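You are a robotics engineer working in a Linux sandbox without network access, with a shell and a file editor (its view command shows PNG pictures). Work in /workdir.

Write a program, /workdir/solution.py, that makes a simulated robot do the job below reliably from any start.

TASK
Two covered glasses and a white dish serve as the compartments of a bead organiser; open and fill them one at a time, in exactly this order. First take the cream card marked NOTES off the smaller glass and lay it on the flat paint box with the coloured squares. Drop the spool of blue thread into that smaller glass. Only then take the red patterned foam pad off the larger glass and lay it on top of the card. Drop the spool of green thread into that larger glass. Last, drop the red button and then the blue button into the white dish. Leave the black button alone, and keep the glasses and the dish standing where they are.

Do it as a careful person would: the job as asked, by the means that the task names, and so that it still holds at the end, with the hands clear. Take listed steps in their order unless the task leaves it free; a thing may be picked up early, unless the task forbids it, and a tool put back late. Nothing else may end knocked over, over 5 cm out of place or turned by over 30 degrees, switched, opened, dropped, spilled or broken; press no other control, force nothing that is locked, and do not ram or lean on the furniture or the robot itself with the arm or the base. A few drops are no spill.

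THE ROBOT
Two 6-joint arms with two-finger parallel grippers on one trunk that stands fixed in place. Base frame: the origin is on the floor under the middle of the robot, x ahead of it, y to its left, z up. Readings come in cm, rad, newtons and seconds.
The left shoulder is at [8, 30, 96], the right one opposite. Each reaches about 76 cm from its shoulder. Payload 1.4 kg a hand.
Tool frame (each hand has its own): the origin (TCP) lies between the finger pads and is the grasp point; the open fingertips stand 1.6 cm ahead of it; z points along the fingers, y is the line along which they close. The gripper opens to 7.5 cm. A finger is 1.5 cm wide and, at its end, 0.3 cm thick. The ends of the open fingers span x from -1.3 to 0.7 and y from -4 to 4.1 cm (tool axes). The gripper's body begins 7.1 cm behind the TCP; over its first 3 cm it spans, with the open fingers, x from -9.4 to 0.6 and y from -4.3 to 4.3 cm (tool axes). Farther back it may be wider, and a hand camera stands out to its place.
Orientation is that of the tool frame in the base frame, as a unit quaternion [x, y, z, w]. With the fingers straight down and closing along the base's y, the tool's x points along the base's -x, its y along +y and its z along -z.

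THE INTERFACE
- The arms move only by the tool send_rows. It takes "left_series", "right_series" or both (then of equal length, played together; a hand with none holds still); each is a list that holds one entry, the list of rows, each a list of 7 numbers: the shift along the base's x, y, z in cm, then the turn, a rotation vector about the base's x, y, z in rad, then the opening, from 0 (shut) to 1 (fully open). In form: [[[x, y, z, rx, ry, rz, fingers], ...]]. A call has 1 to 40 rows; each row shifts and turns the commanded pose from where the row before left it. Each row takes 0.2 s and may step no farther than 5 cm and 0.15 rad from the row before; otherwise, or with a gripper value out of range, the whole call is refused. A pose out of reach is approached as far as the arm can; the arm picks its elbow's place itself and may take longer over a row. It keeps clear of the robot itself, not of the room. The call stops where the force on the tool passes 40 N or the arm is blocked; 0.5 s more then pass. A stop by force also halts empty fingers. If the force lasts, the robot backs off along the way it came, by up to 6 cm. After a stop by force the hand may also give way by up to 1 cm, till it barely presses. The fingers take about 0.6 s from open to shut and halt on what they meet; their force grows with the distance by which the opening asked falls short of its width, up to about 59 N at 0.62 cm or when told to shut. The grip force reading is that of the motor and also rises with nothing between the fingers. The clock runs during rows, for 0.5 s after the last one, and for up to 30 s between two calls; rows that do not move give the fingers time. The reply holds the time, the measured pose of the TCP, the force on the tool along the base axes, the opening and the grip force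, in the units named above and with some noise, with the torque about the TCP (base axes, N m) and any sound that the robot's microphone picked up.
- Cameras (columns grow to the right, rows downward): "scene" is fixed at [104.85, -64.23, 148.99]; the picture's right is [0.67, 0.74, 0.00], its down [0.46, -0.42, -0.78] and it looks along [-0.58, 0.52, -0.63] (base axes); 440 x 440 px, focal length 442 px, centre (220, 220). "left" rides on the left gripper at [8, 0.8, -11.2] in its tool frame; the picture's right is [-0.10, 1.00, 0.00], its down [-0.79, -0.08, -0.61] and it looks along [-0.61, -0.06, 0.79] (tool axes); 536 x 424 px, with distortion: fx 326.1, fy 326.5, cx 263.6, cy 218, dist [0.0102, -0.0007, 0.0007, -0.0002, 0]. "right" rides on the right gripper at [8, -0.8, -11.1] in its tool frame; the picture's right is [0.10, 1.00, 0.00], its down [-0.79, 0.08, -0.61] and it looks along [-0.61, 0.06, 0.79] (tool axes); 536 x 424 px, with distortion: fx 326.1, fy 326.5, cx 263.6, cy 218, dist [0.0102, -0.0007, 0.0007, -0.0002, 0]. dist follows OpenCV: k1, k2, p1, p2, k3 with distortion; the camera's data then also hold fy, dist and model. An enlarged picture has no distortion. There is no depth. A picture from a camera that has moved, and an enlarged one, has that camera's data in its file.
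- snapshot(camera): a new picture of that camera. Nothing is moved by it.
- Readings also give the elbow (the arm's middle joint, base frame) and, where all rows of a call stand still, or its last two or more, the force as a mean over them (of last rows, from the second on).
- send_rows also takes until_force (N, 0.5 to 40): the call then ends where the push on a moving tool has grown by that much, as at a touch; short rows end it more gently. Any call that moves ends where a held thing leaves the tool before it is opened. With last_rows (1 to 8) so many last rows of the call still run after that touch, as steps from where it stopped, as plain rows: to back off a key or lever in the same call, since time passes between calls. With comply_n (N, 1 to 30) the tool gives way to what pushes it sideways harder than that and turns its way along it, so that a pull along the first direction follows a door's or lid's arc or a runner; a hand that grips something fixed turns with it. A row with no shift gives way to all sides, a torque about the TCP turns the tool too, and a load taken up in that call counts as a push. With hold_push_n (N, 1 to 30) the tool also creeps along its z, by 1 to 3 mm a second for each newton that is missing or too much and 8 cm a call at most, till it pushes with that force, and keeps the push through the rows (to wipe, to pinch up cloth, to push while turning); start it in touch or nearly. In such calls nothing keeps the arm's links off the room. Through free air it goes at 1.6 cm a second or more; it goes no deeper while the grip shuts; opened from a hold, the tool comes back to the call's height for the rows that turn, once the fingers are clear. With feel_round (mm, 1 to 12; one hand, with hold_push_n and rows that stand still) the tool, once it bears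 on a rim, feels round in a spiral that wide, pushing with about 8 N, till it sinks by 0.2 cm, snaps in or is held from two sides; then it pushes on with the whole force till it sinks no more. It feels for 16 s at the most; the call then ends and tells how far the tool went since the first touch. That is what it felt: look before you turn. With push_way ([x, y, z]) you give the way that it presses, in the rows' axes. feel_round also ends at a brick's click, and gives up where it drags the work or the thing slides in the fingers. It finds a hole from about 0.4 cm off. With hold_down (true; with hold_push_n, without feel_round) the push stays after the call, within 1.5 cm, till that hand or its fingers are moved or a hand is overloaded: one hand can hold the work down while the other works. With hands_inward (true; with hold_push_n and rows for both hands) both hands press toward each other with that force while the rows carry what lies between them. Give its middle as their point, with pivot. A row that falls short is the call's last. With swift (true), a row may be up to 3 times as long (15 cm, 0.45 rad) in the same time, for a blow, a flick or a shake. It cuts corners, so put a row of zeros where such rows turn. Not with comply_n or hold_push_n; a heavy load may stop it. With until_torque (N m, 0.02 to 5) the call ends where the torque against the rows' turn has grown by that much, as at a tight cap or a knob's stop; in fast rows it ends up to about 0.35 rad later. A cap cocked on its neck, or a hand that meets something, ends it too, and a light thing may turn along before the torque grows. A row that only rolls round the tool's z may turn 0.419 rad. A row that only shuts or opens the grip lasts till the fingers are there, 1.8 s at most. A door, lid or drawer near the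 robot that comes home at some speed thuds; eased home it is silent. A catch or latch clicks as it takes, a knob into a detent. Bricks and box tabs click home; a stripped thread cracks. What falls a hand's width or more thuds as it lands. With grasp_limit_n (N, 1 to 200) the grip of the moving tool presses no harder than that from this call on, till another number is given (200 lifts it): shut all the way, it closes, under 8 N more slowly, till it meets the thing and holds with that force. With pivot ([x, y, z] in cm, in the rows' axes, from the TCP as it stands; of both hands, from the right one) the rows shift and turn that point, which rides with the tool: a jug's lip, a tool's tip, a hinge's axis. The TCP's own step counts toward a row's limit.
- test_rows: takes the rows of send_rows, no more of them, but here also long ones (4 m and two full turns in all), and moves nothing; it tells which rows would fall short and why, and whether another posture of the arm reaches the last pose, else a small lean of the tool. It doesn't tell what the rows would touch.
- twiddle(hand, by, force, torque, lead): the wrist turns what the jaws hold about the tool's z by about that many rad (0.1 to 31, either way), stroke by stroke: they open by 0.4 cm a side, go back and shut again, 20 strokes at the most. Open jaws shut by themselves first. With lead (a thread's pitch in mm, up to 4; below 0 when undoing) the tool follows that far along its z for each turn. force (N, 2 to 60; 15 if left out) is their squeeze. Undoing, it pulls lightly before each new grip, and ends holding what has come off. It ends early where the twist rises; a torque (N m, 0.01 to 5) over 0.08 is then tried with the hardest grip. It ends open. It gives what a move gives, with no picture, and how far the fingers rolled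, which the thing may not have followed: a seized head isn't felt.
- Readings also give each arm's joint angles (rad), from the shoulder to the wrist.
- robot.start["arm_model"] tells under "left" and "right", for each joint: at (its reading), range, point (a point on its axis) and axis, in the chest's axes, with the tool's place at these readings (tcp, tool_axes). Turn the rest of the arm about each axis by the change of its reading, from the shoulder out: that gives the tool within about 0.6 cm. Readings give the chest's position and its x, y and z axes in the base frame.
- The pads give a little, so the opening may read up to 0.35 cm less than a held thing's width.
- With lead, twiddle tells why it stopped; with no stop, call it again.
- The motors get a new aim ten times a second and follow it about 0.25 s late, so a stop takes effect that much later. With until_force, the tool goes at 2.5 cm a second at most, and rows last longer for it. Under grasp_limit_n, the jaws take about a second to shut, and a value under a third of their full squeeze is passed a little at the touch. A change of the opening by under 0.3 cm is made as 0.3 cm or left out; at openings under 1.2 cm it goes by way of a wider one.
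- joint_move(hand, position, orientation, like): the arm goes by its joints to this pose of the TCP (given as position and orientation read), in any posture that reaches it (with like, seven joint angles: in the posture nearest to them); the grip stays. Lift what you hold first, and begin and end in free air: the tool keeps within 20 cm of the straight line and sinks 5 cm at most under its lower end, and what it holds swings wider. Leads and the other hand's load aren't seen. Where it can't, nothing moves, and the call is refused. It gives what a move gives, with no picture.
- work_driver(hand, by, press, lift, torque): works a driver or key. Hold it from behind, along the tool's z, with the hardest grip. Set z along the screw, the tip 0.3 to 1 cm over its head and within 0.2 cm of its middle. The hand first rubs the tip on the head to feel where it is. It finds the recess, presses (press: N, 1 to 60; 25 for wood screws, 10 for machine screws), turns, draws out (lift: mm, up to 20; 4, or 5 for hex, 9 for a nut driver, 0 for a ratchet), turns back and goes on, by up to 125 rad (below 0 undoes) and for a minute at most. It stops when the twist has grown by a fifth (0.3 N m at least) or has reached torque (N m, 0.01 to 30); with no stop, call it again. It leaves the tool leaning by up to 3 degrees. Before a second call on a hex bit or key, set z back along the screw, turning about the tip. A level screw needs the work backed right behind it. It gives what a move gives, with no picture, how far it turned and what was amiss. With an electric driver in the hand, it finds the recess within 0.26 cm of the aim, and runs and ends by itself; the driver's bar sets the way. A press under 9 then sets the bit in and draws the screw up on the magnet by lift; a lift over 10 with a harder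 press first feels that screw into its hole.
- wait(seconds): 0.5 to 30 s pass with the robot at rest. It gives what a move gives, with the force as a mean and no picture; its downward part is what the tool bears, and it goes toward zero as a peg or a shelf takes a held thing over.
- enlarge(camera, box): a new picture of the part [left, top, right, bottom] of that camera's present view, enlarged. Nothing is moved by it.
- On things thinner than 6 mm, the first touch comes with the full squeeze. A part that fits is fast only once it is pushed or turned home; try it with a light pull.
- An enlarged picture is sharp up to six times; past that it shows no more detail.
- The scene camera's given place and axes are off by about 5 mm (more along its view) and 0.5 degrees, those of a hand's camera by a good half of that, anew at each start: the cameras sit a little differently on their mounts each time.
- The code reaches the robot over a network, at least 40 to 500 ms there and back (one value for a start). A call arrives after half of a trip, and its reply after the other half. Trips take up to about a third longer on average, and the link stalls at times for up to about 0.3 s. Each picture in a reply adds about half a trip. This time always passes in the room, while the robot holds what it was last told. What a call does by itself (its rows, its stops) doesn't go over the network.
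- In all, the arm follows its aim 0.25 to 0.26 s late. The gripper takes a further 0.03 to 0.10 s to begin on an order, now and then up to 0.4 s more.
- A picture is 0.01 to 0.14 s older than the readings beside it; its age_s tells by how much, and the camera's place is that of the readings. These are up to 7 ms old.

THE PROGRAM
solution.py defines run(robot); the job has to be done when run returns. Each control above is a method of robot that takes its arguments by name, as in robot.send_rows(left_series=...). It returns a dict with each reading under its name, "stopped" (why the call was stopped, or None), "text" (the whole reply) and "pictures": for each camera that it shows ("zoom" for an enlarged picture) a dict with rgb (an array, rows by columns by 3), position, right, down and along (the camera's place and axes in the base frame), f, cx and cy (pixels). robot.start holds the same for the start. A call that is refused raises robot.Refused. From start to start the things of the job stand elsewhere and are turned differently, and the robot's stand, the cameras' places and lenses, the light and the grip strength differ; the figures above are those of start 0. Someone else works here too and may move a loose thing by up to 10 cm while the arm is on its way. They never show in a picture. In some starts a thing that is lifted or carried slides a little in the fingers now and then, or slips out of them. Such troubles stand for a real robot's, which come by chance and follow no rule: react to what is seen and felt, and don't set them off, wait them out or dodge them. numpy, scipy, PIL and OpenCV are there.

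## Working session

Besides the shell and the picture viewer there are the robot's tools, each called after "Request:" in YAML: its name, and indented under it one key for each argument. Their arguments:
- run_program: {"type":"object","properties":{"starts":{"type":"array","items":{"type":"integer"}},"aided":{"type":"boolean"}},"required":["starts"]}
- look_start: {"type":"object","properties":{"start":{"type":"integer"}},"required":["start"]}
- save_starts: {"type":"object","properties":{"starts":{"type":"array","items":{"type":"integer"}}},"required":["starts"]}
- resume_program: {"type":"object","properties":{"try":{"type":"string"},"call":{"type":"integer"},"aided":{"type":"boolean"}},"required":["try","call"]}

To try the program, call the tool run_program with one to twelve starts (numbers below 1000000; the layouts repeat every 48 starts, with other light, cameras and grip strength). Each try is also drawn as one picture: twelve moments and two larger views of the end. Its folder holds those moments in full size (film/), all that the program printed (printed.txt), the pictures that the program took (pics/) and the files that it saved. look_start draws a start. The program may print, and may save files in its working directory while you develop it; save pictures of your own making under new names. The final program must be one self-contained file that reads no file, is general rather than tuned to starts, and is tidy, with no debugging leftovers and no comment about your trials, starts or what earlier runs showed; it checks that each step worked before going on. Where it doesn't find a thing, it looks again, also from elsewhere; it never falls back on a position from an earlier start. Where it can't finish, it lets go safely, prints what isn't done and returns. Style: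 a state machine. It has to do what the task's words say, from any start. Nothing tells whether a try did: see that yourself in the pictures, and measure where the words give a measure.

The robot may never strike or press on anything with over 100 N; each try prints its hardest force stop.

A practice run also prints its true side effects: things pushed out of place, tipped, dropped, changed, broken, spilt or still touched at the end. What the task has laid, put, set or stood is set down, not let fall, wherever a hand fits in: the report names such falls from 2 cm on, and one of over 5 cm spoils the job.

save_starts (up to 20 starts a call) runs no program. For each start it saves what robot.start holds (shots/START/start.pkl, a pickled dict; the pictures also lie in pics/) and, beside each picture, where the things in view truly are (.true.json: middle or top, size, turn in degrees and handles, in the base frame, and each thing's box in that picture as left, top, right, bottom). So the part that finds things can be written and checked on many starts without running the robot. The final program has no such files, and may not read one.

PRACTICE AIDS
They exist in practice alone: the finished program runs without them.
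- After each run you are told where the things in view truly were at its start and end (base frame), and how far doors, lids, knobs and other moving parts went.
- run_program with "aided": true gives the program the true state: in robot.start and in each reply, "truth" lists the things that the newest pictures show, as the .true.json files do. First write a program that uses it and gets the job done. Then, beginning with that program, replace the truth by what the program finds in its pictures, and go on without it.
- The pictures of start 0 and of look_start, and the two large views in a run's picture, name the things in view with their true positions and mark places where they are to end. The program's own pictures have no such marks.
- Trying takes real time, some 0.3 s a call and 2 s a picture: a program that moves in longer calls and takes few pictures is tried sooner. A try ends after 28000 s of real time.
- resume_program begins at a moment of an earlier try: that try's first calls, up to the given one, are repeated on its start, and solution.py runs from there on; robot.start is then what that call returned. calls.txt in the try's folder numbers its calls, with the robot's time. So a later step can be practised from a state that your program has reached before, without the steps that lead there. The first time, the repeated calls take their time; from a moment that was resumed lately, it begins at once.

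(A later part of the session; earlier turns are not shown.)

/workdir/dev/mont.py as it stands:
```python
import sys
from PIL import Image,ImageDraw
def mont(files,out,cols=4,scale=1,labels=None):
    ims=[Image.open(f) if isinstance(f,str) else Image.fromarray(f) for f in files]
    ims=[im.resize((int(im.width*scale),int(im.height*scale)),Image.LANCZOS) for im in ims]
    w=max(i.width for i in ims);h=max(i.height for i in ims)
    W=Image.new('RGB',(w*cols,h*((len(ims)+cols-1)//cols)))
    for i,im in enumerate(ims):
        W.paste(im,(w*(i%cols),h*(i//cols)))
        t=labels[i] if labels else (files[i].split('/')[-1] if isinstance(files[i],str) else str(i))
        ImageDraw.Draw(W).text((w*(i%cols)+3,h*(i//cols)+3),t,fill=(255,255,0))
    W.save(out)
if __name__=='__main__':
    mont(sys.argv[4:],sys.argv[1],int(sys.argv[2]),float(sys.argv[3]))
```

Request:
run_program:
  starts: [48000,48049,48099,48149,48199,48260,48312,48363,48415,48465,48524,48575]

```text
start 48000: the program ran to its end; ended at 389 s after 173 calls; force stops 0; side effects: none; picture: runs/023_start48000/film.png
truly, at the start (base frame, cm): chipboard journal card middle [57.1, 22.3, 88.1], turned -59.0 degrees; paint box middle [46.8, 2.4, 80.8], turned 12.0 degrees; thread spool middle [39.3, 24.2, 82.1], turned -42.0 degrees; glass of colour wash middle [57.1, 22.3, 84.0], turned -149.0 degrees; damask foam stamp middle [46.2, -26.1, 89.6], turned -143.0 degrees; thread spool middle [44.9, -46.3, 82.1], turned 5.0 degrees; rinse glass middle [46.2, -26.1, 84.6], turned -143.0 degrees; button middle [47.6, -36.0, 80.2], turned -168.0 degrees; glue dish middle [60.8, -47.4, 81.5], turned -99.0 degrees; button middle [43.4, -15.6, 80.2], turned -30.0 degrees; button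 middle [59.0, 33.3, 80.2], turned -90.0 degrees
truly, at the end (base frame, cm): chipboard journal card middle [46.4, 0.0, 81.7], turned 8.0 degrees; paint box middle [46.7, 2.3, 80.8], turned 12.0 degrees; thread spool middle [57.1, 22.1, 83.3], turned -32.0 degrees; glass of colour wash middle [57.1, 22.3, 84.0], turned -149.0 degrees; damask foam stamp middle [46.8, -0.2, 82.2], turned -115.0 degrees; thread spool middle [46.7, -26.1, 83.3], turned 20.0 degrees; rinse glass middle [46.2, -26.1, 84.6], turned -143.0 degrees; button middle [60.4, -48.3, 81.0], turned 163.0 degrees; glue dish middle [60.7, -47.3, 81.5], turned -100.0 degrees; button middle [59.9, -46.2, 81.2], turned -50.0 degrees; button middle [59.0, 33.3, 80.2], turned -90.0 degrees
truly, parts that move: sienna brayer roller turns from 0 (shut) to 360 (open) degrees: 0 at the start, 0 to 0 on the way, 0 at the end; spare black brayer roller turns from 0 (shut) to 360 (open) degrees: 0 at the start, 0 to 0 on the way, 0 at the end

start 48049: the program ran to its end; ended at 388 s after 173 calls; force stops 0; side effects: none; picture: runs/023_start48049/film.png
truly, at the start (base frame, cm): chipboard journal card middle [42.8, 19.5, 88.1], turned 155.0 degrees; paint box middle [52.6, 2.3, 80.8], turned -168.0 degrees; thread spool middle [60.1, 18.3, 82.1], turned -93.0 degrees; glass of colour wash middle [42.8, 19.5, 84.0], turned 65.0 degrees; damask foam stamp middle [45.5, -18.7, 89.6], turned 105.0 degrees; thread spool middle [41.2, -28.6, 82.1], turned 82.0 degrees; rinse glass middle [45.5, -18.7, 84.6], turned 105.0 degrees; button middle [54.1, -41.6, 80.2], turned -25.0 degrees; glue dish middle [58.9, -30.0, 81.5], turned 162.0 degrees; button middle [47.5, -10.7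, 80.2], turned 73.0 degrees; button middle [59.0, 38.8, 80.2], turned -90.0 degrees; sienna brayer middle [77.5, -9.0, 81.3], turned -89.0 degrees; bottom tea-dyed page middle [81.0, -33.5, 80.0], its own corners [[66.7, -23.2, 80.0], [67.4, -44.8, 80.1], [95.3, -43.8, 80.0], [94.6, -22.2, 80.0]], 100% lying open; spare black brayer middle [76.8, -54.0, 81.3], turned -87.0 degrees; middle tea-dyed page middle [81.3, -33.9, 80.1], its own corners [[67.4, -23.0, 80.0], [67.3, -44.6, 80.1], [95.2, -44.8, 80.0], [95.3, -23.2, 80.1]], 100% lying open; top tea-dyed page middle [81.6, -34.3, 80.1], its own corners [[68.2, -22.8, 80.1], [67.1, -44.4, 80.1], [95.0, -45.8, 80.1], [96.1, -24.2, 80.1]], 100% lying open
truly, at the end (base frame, cm): chipboard journal card middle [51.3, 4.0, 81.7], turned 59.0 degrees; paint box middle [52.1, 2.3, 80.8], turned -169.0 degrees; thread spool middle [42.7, 19.3, 83.3], turned -117.0 degrees; glass of colour wash middle [42.8, 19.5, 84.0], turned 65.0 degrees; damask foam stamp middle [51.0, 3.5, 82.2], turned 152.0 degrees; thread spool middle [45.5, -18.1, 83.3], turned 109.0 degrees; rinse glass middle [45.5, -18.7, 84.6], turned 105.0 degrees; button middle [58.9, -31.0, 81.0], turned -17.0 degrees; glue dish middle [58.9, -30.0, 81.5], turned 162.0 degrees; button middle [59.1, -28.6, 81.0], turned 15.0 degrees; button middle [59.0, 38.8, 80.2], turned -90.0 degrees
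truly, parts that move: sienna brayer roller turns from 0 (shut) to 360 (open) degrees: 0 at the start, 0 to 0 on the way, 0 at the end; spare black brayer roller turns from 0 (shut) to 360 (open) degrees: 0 at the start, 0 to 0 on the way, 0 at the end

start 48099: the program ran to its end; ended at 381 s after 167 calls; force stops 0; side effects: none; picture: runs/023_start48099/film.png
truly, at the start (base frame, cm): chipboard journal card middle [45.1, 22.9, 88.1], turned 70.0 degrees; paint box middle [47.4, 8.7, 80.8], turned 1.0 degrees; thread spool middle [53.2, 32.0, 82.1], turned 95.0 degrees; glass of colour wash middle [45.1, 22.9, 84.0], turned -20.0 degrees; damask foam stamp middle [45.4, -22.3, 89.6], turned 96.0 degrees; thread spool middle [54.5, -30.8, 82.1], turned 134.0 degrees; rinse glass middle [45.4, -22.3, 84.6], turned 96.0 degrees; button middle [54.0, -23.4, 80.2], turned -57.0 degrees; glue dish middle [51.6, -40.3, 81.5], turned 86.0 degrees; button middle [38.7, -1.0, 80.2], turned -113.0 degrees; button middle [59.0, 43.5, 80.2], turned -90.0 degrees; sienna brayer middle [77.5, -29.0, 81.3], turned -89.0 degrees
truly, at the end (base frame, cm): chipboard journal card middle [46.6, 6.3, 81.7], turned -6.0 degrees; paint box middle [47.0, 8.6, 80.8], turned 1.0 degrees; thread spool middle [45.7, 22.8, 83.3], turned 86.0 degrees; glass of colour wash middle [45.1, 22.9, 84.0], turned -20.0 degrees; damask foam stamp middle [46.6, 6.4, 82.2], turned 114.0 degrees; rinse glass middle [45.4, -22.3, 84.6], turned 96.0 degrees; button middle [51.7, -41.4, 81.0], turned 91.0 degrees; glue dish middle [51.6, -40.3, 81.5], turned 86.0 degrees; button middle [51.7, -39.5, 81.2], turned 11.0 degrees; button middle [59.0, 43.5, 80.2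], turned -90.0 degrees
truly, parts that move: sienna brayer roller turns from 0 (shut) to 360 (open) degrees: 0 at the start, 0 to 0 on the way, 0 at the end

start 48149: the program ran to its end; ended at 382 s after 169 calls; force stops 0; side effects: none; picture: runs/023_start48149/film.png
truly, at the start (base frame, cm): chipboard journal card middle [43.9, 46.3, 88.1], turned 144.0 degrees; paint box middle [48.1, 23.8, 80.8], turned -117.0 degrees; thread spool middle [57.9, 49.5, 82.1], turned -86.0 degrees; glass of colour wash middle [43.9, 46.3, 84.0], turned 54.0 degrees; damask foam stamp middle [43.0, -0.1, 89.6], turned -49.0 degrees; thread spool middle [48.0, -16.0, 82.1], turned -168.0 degrees; rinse glass middle [43.0, -0.1, 84.6], turned -49.0 degrees; button middle [40.6, -24.7, 80.2], turned -70.0 degrees; glue dish middle [57.1, -13.1, 81.5], turned -12.0 degrees; button middle [40.2, 7.0, 80.2], turned -84.0 degrees; spare black brayer middle [76.8, -49.0, 81.3], turned -87.0 degrees; bottom tea-dyed page middle [81.0, -28.5, 80.0], its own corners [[66.7, -18.2, 80.0], [67.4, -39.8, 80.1], [95.3, -38.8, 80.0], [94.6, -17.2, 80.0]], 100% lying open; middle tea-dyed page middle [81.3, -28.9, 80.1], its own corners [[67.4, -18.0, 80.0], [67.3, -39.6, 80.1], [95.2, -39.8, 80.0], [95.3, -18.2, 80.1]], 100% lying open; top tea-dyed page middle [81.6, -29.3, 80.1], its own corners [[68.2, -17.8, 80.1], [67.1, -39.4, 80.1], [95.0, -40.8, 80.1], [96.1, -19.2, 80.1]], 100% lying open; sienna brayer middle [77.5, -4.0, 81.3], turned -89.0 degrees
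truly, at the end (base frame, cm): chipboard journal card middle [46.2, 24.3, 81.7], turned 147.0 degrees; paint box middle [48.0, 23.7, 80.8], turned -117.0 degrees; thread spool middle [44.1, 46.3, 83.3], turned -74.0 degrees; glass of colour wash middle [43.9, 46.3, 84.0], turned 53.0 degrees; damask foam stamp middle [45.9, 24.4, 82.2], turned -72.0 degrees; rinse glass middle [43.0, -0.1, 84.6], turned -49.0 degrees; button middle [56.7, -13.8, 81.0], turned -168.0 degrees; glue dish middle [57.1, -13.1, 81.5], turned -12.0 degrees; button middle [56.8, -12.1, 81.2], turned 28.0 degrees
truly, parts that move: sienna brayer roller turns from 0 (shut) to 360 (open) degrees: 0 at the start, 0 to 0 on the way, 0 at the end

start 48199: the program ran to its end; ended at 431 s after 185 calls; force stops 0; side effects: none; picture: runs/023_start48199/film.png
truly, at the start (base frame, cm): chipboard journal card middle [60.9, 43.3, 88.1], turned -174.0 degrees; paint box middle [56.7, 28.6, 80.8], turned 92.0 degrees; thread spool middle [53.4, 63.7, 82.1], turned -54.0 degrees; glass of colour wash middle [60.9, 43.3, 84.0], turned 96.0 degrees; damask foam stamp middle [40.3, 19.4, 89.6], turned 159.0 degrees; thread spool middle [39.8, 4.8, 82.1], turned 118.0 degrees; rinse glass middle [40.3, 19.4, 84.6], turned 159.0 degrees; button middle [45.9, -1.5, 80.2], turned -80.0 degrees; glue dish middle [59.0, 5.9, 81.5], turned 102.0 degrees; button middle [39.2, 34.6, 80.2], turned 9.0 degrees; button middle [59.0, 66.8, 80.2], turned -90.0 degrees; bottom tea-dyed page middle [81.0, -28.5, 80.0], its own corners [[66.7, -18.2, 80.0], [67.4, -39.8, 80.1], [95.3, -38.8, 80.0], [94.6, -17.2, 80.0]], 100% lying open; middle tea-dyed page middle [81.3, -28.9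, 80.1], its own corners [[67.4, -18.0, 80.0], [67.3, -39.6, 80.1], [95.2, -39.8, 80.0], [95.3, -18.2, 80.1]], 100% lying open; top tea-dyed page middle [81.6, -29.3, 80.1], its own corners [[68.2, -17.8, 80.1], [67.1, -39.4, 80.1], [95.0, -40.8, 80.1], [96.1, -19.2, 80.1]], 100% lying open; sienna brayer middle [77.5, -4.0, 81.3], turned -89.0 degrees
truly, at the end (base frame, cm): chipboard journal card middle [59.5, 28.5, 81.7], turned 144.0 degrees; paint box middle [56.7, 28.6, 80.8], turned 92.0 degrees; thread spool middle [61.0, 43.8, 83.3], turned -67.0 degrees; glass of colour wash middle [60.9, 43.3, 84.0], turned 96.0 degrees; damask foam stamp middle [59.7, 28.4, 82.2], turned -159.0 degrees; thread spool middle [41.4, 19.9, 83.3], turned 130.0 degrees; rinse glass middle [40.3, 19.4, 84.6], turned 159.0 degrees; button middle [59.1, 4.9, 81.0], turned -60.0 degrees; glue dish middle [59.0, 5.9, 81.5], turned 102.0 degrees; button middle [59.7, 7.0, 81.0], turned -69.0 degrees
truly, parts that move: sienna brayer roller turns from 0 (shut) to 360 (open) degrees: 0 at the start, 0 to 0 on the way, 0 at the end
Setback in GRASP: the red button is not seen where it was

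start 48260: the program ran to its end; ended at 406 s after 173 calls; force stops 0; side effects: none; picture: runs/023_start48260/film.png
truly, at the start (base frame, cm): chipboard journal card middle [54.9, 27.6, 88.1], turned 74.0 degrees; paint box middle [50.7, 6.3, 80.8], turned -100.0 degrees; thread spool middle [40.2, 42.8, 82.1], turned -108.0 degrees; glass of colour wash middle [54.9, 27.6, 84.0], turned -17.0 degrees; damask foam stamp middle [41.6, -10.2, 89.6], turned 104.0 degrees; thread spool middle [39.2, -37.7, 82.1], turned 52.0 degrees; rinse glass middle [41.6, -10.2, 84.6], turned 104.0 degrees; button middle [36.1, -44.1, 80.2], turned 146.0 degrees; glue dish middle [47.7, -40.2, 81.5], turned -97.0 degrees; button middle [35.0, -13.4, 80.2], turned 23.0 degrees; sienna brayer middle [72.5, -9.0, 81.3], turned -89.0 degrees; bottom tea-dyed page middle [76.0, -33.5, 80.0], its own corners [[61.7, -23.2, 80.0], [62.4, -44.8, 80.1], [90.3, -43.8, 80.0], [89.6, -22.2, 80.0]], 100% lying open; middle tea-dyed page middle [76.3, -33.9, 80.1], its own corners [[62.4, -23.0, 80.0], [62.3, -44.6, 80.1], [90.2, -44.8, 80.0], [90.3, -23.2, 80.1]], 100% lying open; top tea-dyed page middle [76.6, -34.3, 80.1], its own corners [[63.2, -22.8, 80.1], [62.1, -44.4, 80.1], [90.0, -45.8, 80.1], [91.1, -24.2, 80.1]], 100% lying open; spare black brayer middle [71.8, -54.0, 81.3], turned -87.0 degrees; pebble stencil middle [80.7, 41.2, 80.1], its own corners [[74.7, 61.9, 80.0], [60.1, 35.2, 80.2], [86.8, 20.6, 80.7], [101.4, 47.3, 80.0]], 100% lying open
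truly, at the end (base frame, cm): chipboard journal card middle [47.6, 6.1, 81.7], turned 75.0 degrees; paint box middle [50.7, 6.3, 80.8], turned -100.0 degrees; thread spool middle [54.7, 27.9, 83.3], turned -135.0 degrees; glass of colour wash middle [54.9, 27.6, 84.0], turned -17.0 degrees; damask foam stamp middle [48.0, 6.6, 82.2], turned 162.0 degrees; thread spool middle [41.6, -10.0, 83.3], turned 88.0 degrees; rinse glass middle [41.6, -10.1, 84.6], turned 103.0 degrees; button middle [47.7, -41.3, 81.0], turned -85.0 degrees; glue dish middle [47.7, -40.2, 81.5], turned -97.0 degrees; button middle [47.8, -39.2, 81.0], turned 21.0 degrees; button middle [54.0, 42.2, 80.2], turned -90.0 degrees
truly, parts that move: sienna brayer roller turns from 0 (shut) to 360 (open) degrees: 0 at the start, 0 to 0 on the way, 0 at the end; spare black brayer roller turns from 0 (shut) to 360 (open) degrees: 0 at the start, 0 to 0 on the way, 0 at the end
Setback in GRASP: the red button has moved

start 48312: the program ran to its end; ended at 408 s after 178 calls; force stops 0; side effects: none; picture: runs/023_start48312/film.png
truly, at the start (base frame, cm): chipboard journal card middle [48.7, 27.0, 88.1], turned 161.0 degrees; paint box middle [49.3, 9.3, 80.8], turned 61.0 degrees; thread spool middle [52.0, 42.0, 82.1], turned 85.0 degrees; glass of colour wash middle [48.7, 27.0, 84.0], turned 71.0 degrees; damask foam stamp middle [61.5, -21.9, 89.6], turned 1.0 degrees; thread spool middle [49.2, -26.6, 82.1], turned 72.0 degrees; rinse glass middle [61.5, -21.9, 84.6], turned 1.0 degrees; button middle [58.3, -29.9, 80.2], turned 11.0 degrees; glue dish middle [66.5, -36.8, 81.5], turned 4.0 degrees; button middle [56.7, -8.8, 80.2], turned -129.0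 degrees; button middle [64.0, 42.4, 80.2], turned -90.0 degrees; sienna brayer middle [82.5, -24.0, 81.3], turned -89.0 degrees
truly, at the end (base frame, cm): chipboard journal card middle [51.0, 7.8, 81.6], turned 64.0 degrees; paint box middle [49.3, 9.2, 80.8], turned 61.0 degrees; thread spool middle [49.1, 27.8, 83.3], turned 66.0 degrees; glass of colour wash middle [48.7, 27.0, 84.0], turned 71.0 degrees; damask foam stamp middle [51.1, 8.0, 82.2], turned -23.0 degrees; thread spool middle [61.3, -21.7, 83.3], turned 113.0 degrees; rinse glass middle [61.4, -21.8, 84.6], turned 1.0 degrees; button middle [66.7, -38.0, 81.0], turned 62.0 degrees; glue dish middle [66.5, -36.8, 81.5], turned 4.0 degrees; button middle [66.5, -35.8, 81.0], turned -76.0 degrees; button middle [64.0, 42.4, 80.2], turned -90.0 degrees
truly, parts that move: sienna brayer roller turns from 0 (shut) to 360 (open) degrees: 0 at the start, 0 to 0 on the way, 0 at the end
Setback in GRASP: the blue button has moved

start 48363: the program ran to its end; ended at 386 s after 174 calls; force stops 0; side effects: none; picture: runs/023_start48363/film.png
truly, at the start (base frame, cm): chipboard journal card middle [47.1, 22.3, 88.1], turned -168.0 degrees; paint box middle [58.8, 6.9, 80.8], turned 156.0 degrees; thread spool middle [51.2, 36.3, 82.1], turned 85.0 degrees; glass of colour wash middle [47.1, 22.3, 84.0], turned 102.0 degrees; damask foam stamp middle [59.2, -12.0, 89.6], turned -67.0 degrees; thread spool middle [46.9, -12.9, 82.1], turned -24.0 degrees; rinse glass middle [59.2, -12.0, 84.6], turned -67.0 degrees; button middle [43.1, -24.7, 80.2], turned 121.0 degrees; glue dish middle [58.0, -38.6, 81.5], turned -15.0 degrees; button middle [51.4, -7.2,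 80.2], turned -16.0 degrees; button middle [64.0, 46.4, 80.2], turned -90.0 degrees; sienna brayer middle [82.5, -24.0, 81.3], turned -89.0 degrees
truly, at the end (base frame, cm): chipboard journal card middle [60.0, 9.5, 81.7], turned -171.0 degrees; paint box middle [58.8, 6.9, 80.8], turned 156.0 degrees; thread spool middle [47.8, 21.9, 83.3], turned 82.0 degrees; glass of colour wash middle [47.1, 22.3, 84.0], turned 102.0 degrees; damask foam stamp middle [60.2, 9.8, 82.2], turned -71.0 degrees; thread spool middle [60.2, -11.2, 83.3], turned -64.0 degrees; rinse glass middle [59.2, -12.0, 84.6], turned -67.0 degrees; button middle [58.1, -39.7, 81.0], turned -148.0 degrees; glue dish middle [58.0, -38.6, 81.5], turned -15.0 degrees; button middle [58.3, -37.5, 81.2], turned 123.0 degrees
truly, parts that move: sienna brayer roller turns from 0 (shut) to 360 (open) degrees: 0 at the start, 0 to 0 on the way, 0 at the end

start 48415: the program ran to its end; ended at 402 s after 174 calls; force stops 0; side effects: none; picture: runs/023_start48415/film.png
truly, at the start (base frame, cm): chipboard journal card middle [42.6, 43.1, 88.1], turned -84.0 degrees; paint box middle [55.0, 34.2, 80.8], turned -90.0 degrees; thread spool middle [61.4, 54.1, 82.1], turned -61.0 degrees; glass of colour wash middle [42.6, 43.1, 84.0], turned -174.0 degrees; damask foam stamp middle [61.7, 17.5, 89.6], turned 58.0 degrees; thread spool middle [41.3, 14.8, 82.1], turned 140.0 degrees; rinse glass middle [61.7, 17.5, 84.6], turned 58.0 degrees; button middle [45.1, 7.4, 80.2], turned -61.0 degrees; glue dish middle [54.1, -5.7, 81.5], turned 103.0 degrees; button middle [45.0, 21.4, 80.2], turned 128.0 degrees; spare black brayer middle [76.8, -49.0, 81.3],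 turned -87.0 degrees; bottom tea-dyed page middle [81.0, -28.5, 80.0], its own corners [[66.7, -18.2, 80.0], [67.4, -39.8, 80.1], [95.3, -38.8, 80.0], [94.6, -17.2, 80.0]], 100% lying open; middle tea-dyed page middle [81.3, -28.9, 80.1], its own corners [[67.4, -18.0, 80.0], [67.3, -39.6, 80.1], [95.2, -39.8, 80.0], [95.3, -18.2, 80.1]], 100% lying open; top tea-dyed page middle [81.6, -29.3, 80.1], its own corners [[68.2, -17.8, 80.1], [67.1, -39.4, 80.1], [95.0, -40.8, 80.1], [96.1, -19.2, 80.1]], 100% lying open; sienna brayer middle [77.5, -4.0, 81.3], turned -89.0 degrees
truly, at the end (base frame, cm): chipboard journal card middle [52.9, 34.9, 81.7], turned -113.0 degrees; paint box middle [55.0, 34.2, 80.8], turned -90.0 degrees; thread spool middle [41.8, 43.3, 83.3], turned -61.0 degrees; glass of colour wash middle [42.6, 43.1, 84.0], turned -174.0 degrees; damask foam stamp middle [52.8, 34.7, 82.2], turned 149.0 degrees; thread spool middle [62.8, 17.5, 83.3], turned 155.0 degrees; rinse glass middle [61.7, 17.5, 84.6], turned 58.0 degrees; button middle [54.1, -6.3, 81.0], turned -83.0 degrees; glue dish middle [54.1, -5.7, 81.5], turned 103.0 degrees; button middle [54.2, -4.1, 81.2], turned 108.0 degrees
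truly, parts that move: sienna brayer roller turns from 0 (shut) to 360 (open) degrees: 0 at the start, 0 to 0 on the way, 0 at the end
Setback in APPROACH: the blue spool is not seen where it was
Setback in CARRY: the larger glass is not seen where it was

start 48465: the program ran to its end; ended at 409 s after 174 calls; force stops 0; side effects: none; picture: runs/023_start48465/film.png
truly, at the start (base frame, cm): chipboard journal card middle [60.5, 39.5, 88.1], turned 168.0 degrees; paint box middle [56.1, 24.1, 80.8], turned 100.0 degrees; thread spool middle [50.9, 60.7, 82.1], turned 6.0 degrees; glass of colour wash middle [60.5, 39.5, 84.0], turned 78.0 degrees; damask foam stamp middle [56.7, -2.3, 89.6], turned -138.0 degrees; thread spool middle [42.9, -4.5, 82.1], turned -142.0 degrees; rinse glass middle [56.7, -2.3, 84.6], turned -138.0 degrees; button middle [38.9, -16.1, 80.2], turned 95.0 degrees; glue dish middle [50.2, -18.5, 81.5], turned 25.0 degrees; button middle [38.1, 15.1, 80.2], turned -171.0 degrees; button middle [59.0, 59.4, 80.2], turned -90.0 degrees; sienna brayer middle [77.5, -14.0, 81.3], turned -89.0 degrees; bottom tea-dyed page middle [81.0, -38.5, 80.0], its own corners [[66.7, -28.2, 80.0], [67.4, -49.8, 80.1], [95.3, -48.8, 80.0], [94.6, -27.2, 80.0]], 100% lying open; middle tea-dyed page middle [81.3, -38.9, 80.1], its own corners [[67.4, -28.0, 80.0], [67.3, -49.6, 80.1], [95.2, -49.8, 80.0], [95.3, -28.2, 80.1]], 100% lying open; top tea-dyed page middle [81.6, -39.3, 80.1], its own corners [[68.2, -27.8, 80.1], [67.1, -49.4, 80.1], [95.0, -50.8, 80.1], [96.1, -29.2, 80.1]], 100% lying open
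truly, at the end (base frame, cm): chipboard journal card middle [58.6, 24.0, 81.7], turned 151.0 degrees; paint box middle [56.1, 24.1, 80.8], turned 100.0 degrees; thread spool middle [61.7, 39.1, 83.3], turned 80.0 degrees; glass of colour wash middle [60.5, 39.5, 84.0], turned 78.0 degrees; damask foam stamp middle [59.2, 23.9, 82.2], turned -116.0 degrees; rinse glass middle [56.7, -2.3, 84.6], turned -138.0 degrees; button middle [50.2, -19.5, 81.0], turned -175.0 degrees; glue dish middle [50.2, -18.5, 81.5], turned 25.0 degrees; button middle [50.2, -17.8, 81.2], turned -72.0 degrees; button middle [59.0, 59.4, 80.2], turned -90.0 degrees
truly, parts that move: sienna brayer roller turns from 0 (shut) to 360 (open) degrees: 0 at the start, 0 to 0 on the way, 0 at the end

start 48524: the program ran to its end; ended at 395 s after 166 calls; force stops 0; side effects: none; picture: runs/023_start48524/film.png
truly, at the start (base frame, cm): chipboard journal card middle [42.2, 53.1, 88.1], turned 120.0 degrees; paint box middle [48.7, 34.2, 80.8], turned -163.0 degrees; thread spool middle [48.5, 75.0, 82.1], turned -72.0 degrees; glass of colour wash middle [42.2, 53.1, 84.0], turned 30.0 degrees; damask foam stamp middle [42.3, 0.5, 89.6], turned 80.0 degrees; thread spool middle [37.2, 13.3, 82.1], turned 11.0 degrees; rinse glass middle [42.3, 0.5, 84.6], turned 80.0 degrees; button middle [32.1, -0.4, 80.2], turned 164.0 degrees; glue dish middle [53.8, -5.8, 81.5], turned -157.0 degrees; button middle [35.5, 39.4, 80.2], turned -8.0 degrees; spare black brayer middle [71.8, -49.0, 81.3], turned -87.0 degrees; bottom tea-dyed page middle [76.0, -28.5, 80.0], its own corners [[61.7, -18.2, 80.0], [62.4, -39.8, 80.1], [90.3, -38.8, 80.0], [89.6,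 -17.2, 80.0]], 100% lying open; middle tea-dyed page middle [76.3, -28.9, 80.1], its own corners [[62.4, -18.0, 80.0], [62.3, -39.6, 80.1], [90.2, -39.8, 80.0], [90.3, -18.2, 80.1]], 100% lying open; top tea-dyed page middle [76.6, -29.3, 80.1], its own corners [[63.2, -17.8, 80.1], [62.1, -39.4, 80.1], [90.0, -40.8, 80.1], [91.1, -19.2, 80.1]], 100% lying open; sienna brayer middle [72.5, -4.0, 81.3], turned -89.0 degrees; spare black brayer roller middle [79.8, -48.6, 81.6], turned to 0.0 degrees (shut 0.0, open 360.0)
truly, at the end (base frame, cm): chipboard journal card middle [48.5, 37.1, 81.7], turned 73.0 degrees; paint box middle [48.7, 34.2, 80.8], turned -163.0 degrees; thread spool middle [43.1, 53.1, 83.3], turned -101.0 degrees; glass of colour wash middle [42.2, 53.1, 84.0], turned 30.0 degrees; damask foam stamp middle [47.6, 36.5, 82.2], turned 143.0 degrees; thread spool middle [42.1, 0.3, 83.3], turned -2.0 degrees; rinse glass middle [42.3, 0.5, 84.6], turned 80.0 degrees; button middle [53.9, -6.7, 81.0], turned 156.0 degrees; glue dish middle [53.8, -5.8, 81.5], turned -157.0 degrees; button middle [54.0, -4.8, 81.2], turned -51.0 degrees
truly, parts that move: spare black brayer roller turns from 0 (shut) to 360 (open) degrees: 0 at the start, 0 to 0 on the way, 0 at the end; sienna brayer roller turns from 0 (shut) to 360 (open) degrees: 0 at the start, 0 to 0 on the way, 0 at the end

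start 48575: the program ran to its end; ended at 392 s after 174 calls; force stops 0; side effects: none; picture: runs/023_start48575/film.png
truly, at the start (base frame, cm): chipboard journal card middle [54.4, 51.1, 88.1], turned -133.0 degrees; paint box middle [56.4, 24.3, 80.8], turned 180.0 degrees; thread spool middle [45.5, 50.3, 82.1], turned 154.0 degrees; glass of colour wash middle [54.4, 51.1, 84.0], turned 137.0 degrees; damask foam stamp middle [58.0, 8.1, 89.6], turned 53.0 degrees; thread spool middle [44.9, -18.3, 82.1], turned 169.0 degrees; rinse glass middle [58.0, 8.1, 84.6], turned 53.0 degrees; button middle [50.5, -27.4, 80.2], turned -121.0 degrees; glue dish middle [65.4, -8.0, 81.5], turned -75.0 degrees; button middle [45.2, 21.9, 80.2], turned 15.0 degrees; button middle [64.0, 58.8, 80.2], turned -90.0 degrees
truly, at the end (base frame, cm): chipboard journal card middle [56.7, 26.7, 81.7], turned -174.0 degrees; paint box middle [56.4, 24.3, 80.8], turned 180.0 degrees; thread spool middle [54.8, 51.8, 83.3], turned 63.0 degrees; glass of colour wash middle [54.4, 51.1, 84.0], turned 137.0 degrees; damask foam stamp middle [56.9, 26.9, 82.2], turned 89.0 degrees; thread spool middle [59.3, 7.1, 83.3], turned -154.0 degrees; rinse glass middle [58.0, 8.1, 84.6], turned 54.0 degrees; button middle [66.2, -8.9, 81.0], turned -99.0 degrees; glue dish middle [65.4, -8.0, 81.5], turned -75.0 degrees; button middle [65.3, -7.1, 81.2], turned 8.0 degrees
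truly, parts that move: sienna brayer roller turns from 0 (shut) to 360 (open) degrees: 0 at the start, 0 to 0 on the way, 0 at the end
```

```bash
cd /workdir; cd dev && python - <<'EOF'
from dv import *
ims=[];lab=[]
for k in (48099,48149,48465):
    P=sorted(glob.glob(f'/workdir/runs/023_start{k}/pics/*.png'))
    print(k,[os.path.basename(p)[:-4] for p in P[-16:]])
    for p in (P[-14],P[-13],P[-2],sorted(glob.glob(f'/workdir/runs/023_start{k}/film/*.png'))[-1]):
        im=cv2.imread(p)[...,::-1];ims.append((255*(im/255.)**.75).astype('u1'));lab.append(f'{k} {os.path.basename(p)}')
mont(ims,'/workdir/pics/a.png',4,0.72,lab)
EOF
grep -il "left the tool\|thud\|Not done\|Fault" ../runs/023_*/printed.txt ../runs/023_*/calls.txt; cat ../runs/023_*/printed.txt
```

```text
48099 ['131_right', '134_right', '142_right', '150_right', '153_right', '156_right', '165_right', '171_right', '175_right', '177_right', '186_right', '193_right', '195_right', '197_right', '199_right', '202_right']
48149 ['133_right', '135_right', '143_right', '150_right', '153_right', '156_right', '163_right', '171_right', '175_right', '177_right', '186_right', '192_right', '196_left', '198_left', '200_left', '202_left']
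48465 ['136_right', '139_right', '148_right', '154_right', '158_right', '160_right', '168_right', '175_right', '179_right', '181_right', '191_right', '197_right', '201_left', '203_left', '205_left', '207_left']
Setback in GRASP: the red button is not seen where it was
Setback in GRASP: the red button has moved
Setback in GRASP: the blue button has moved
Setback in APPROACH: the blue spool is not seen where it was
Setback in CARRY: the larger glass is not seen where it was
```

View /workdir/pics/a.png

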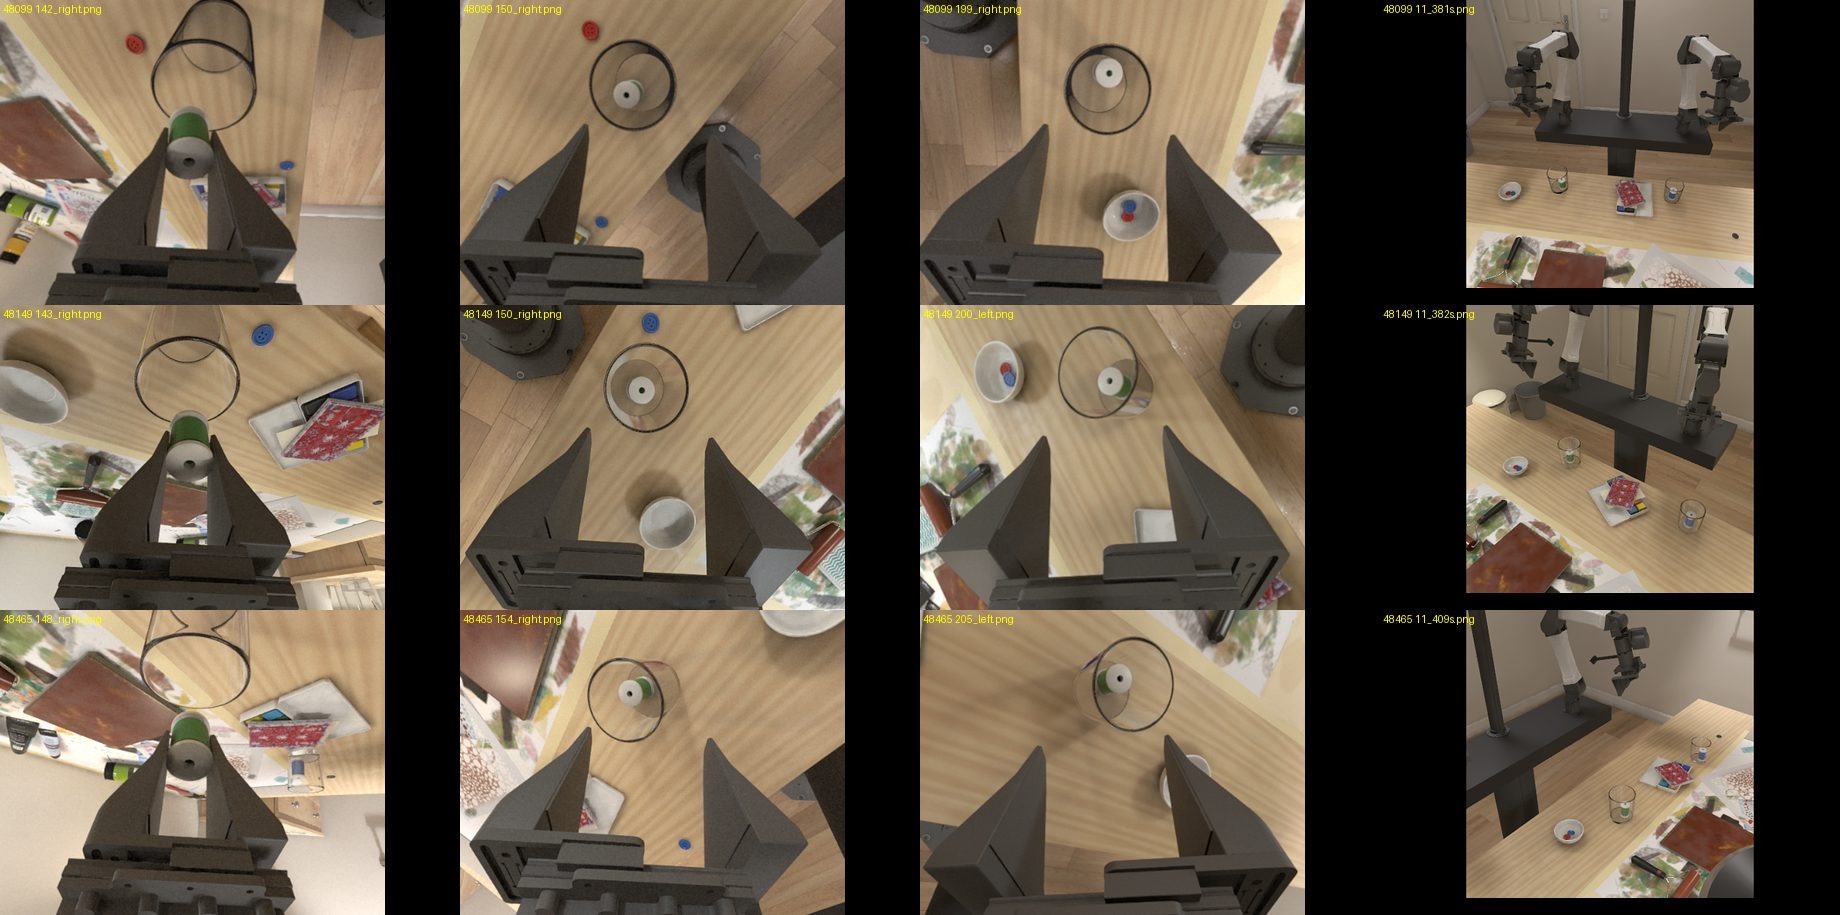

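```bash
cd /workdir; md5sum solution.py runs/023_start48000/solution.py; tail -3 solution.py
```

```text
dc6c59df92e409ab160085e6fa660f06  solution.py
dc6c59df92e409ab160085e6fa660f06  runs/023_start48000/solution.py

def run(robot):
    Job(robot).run()
```

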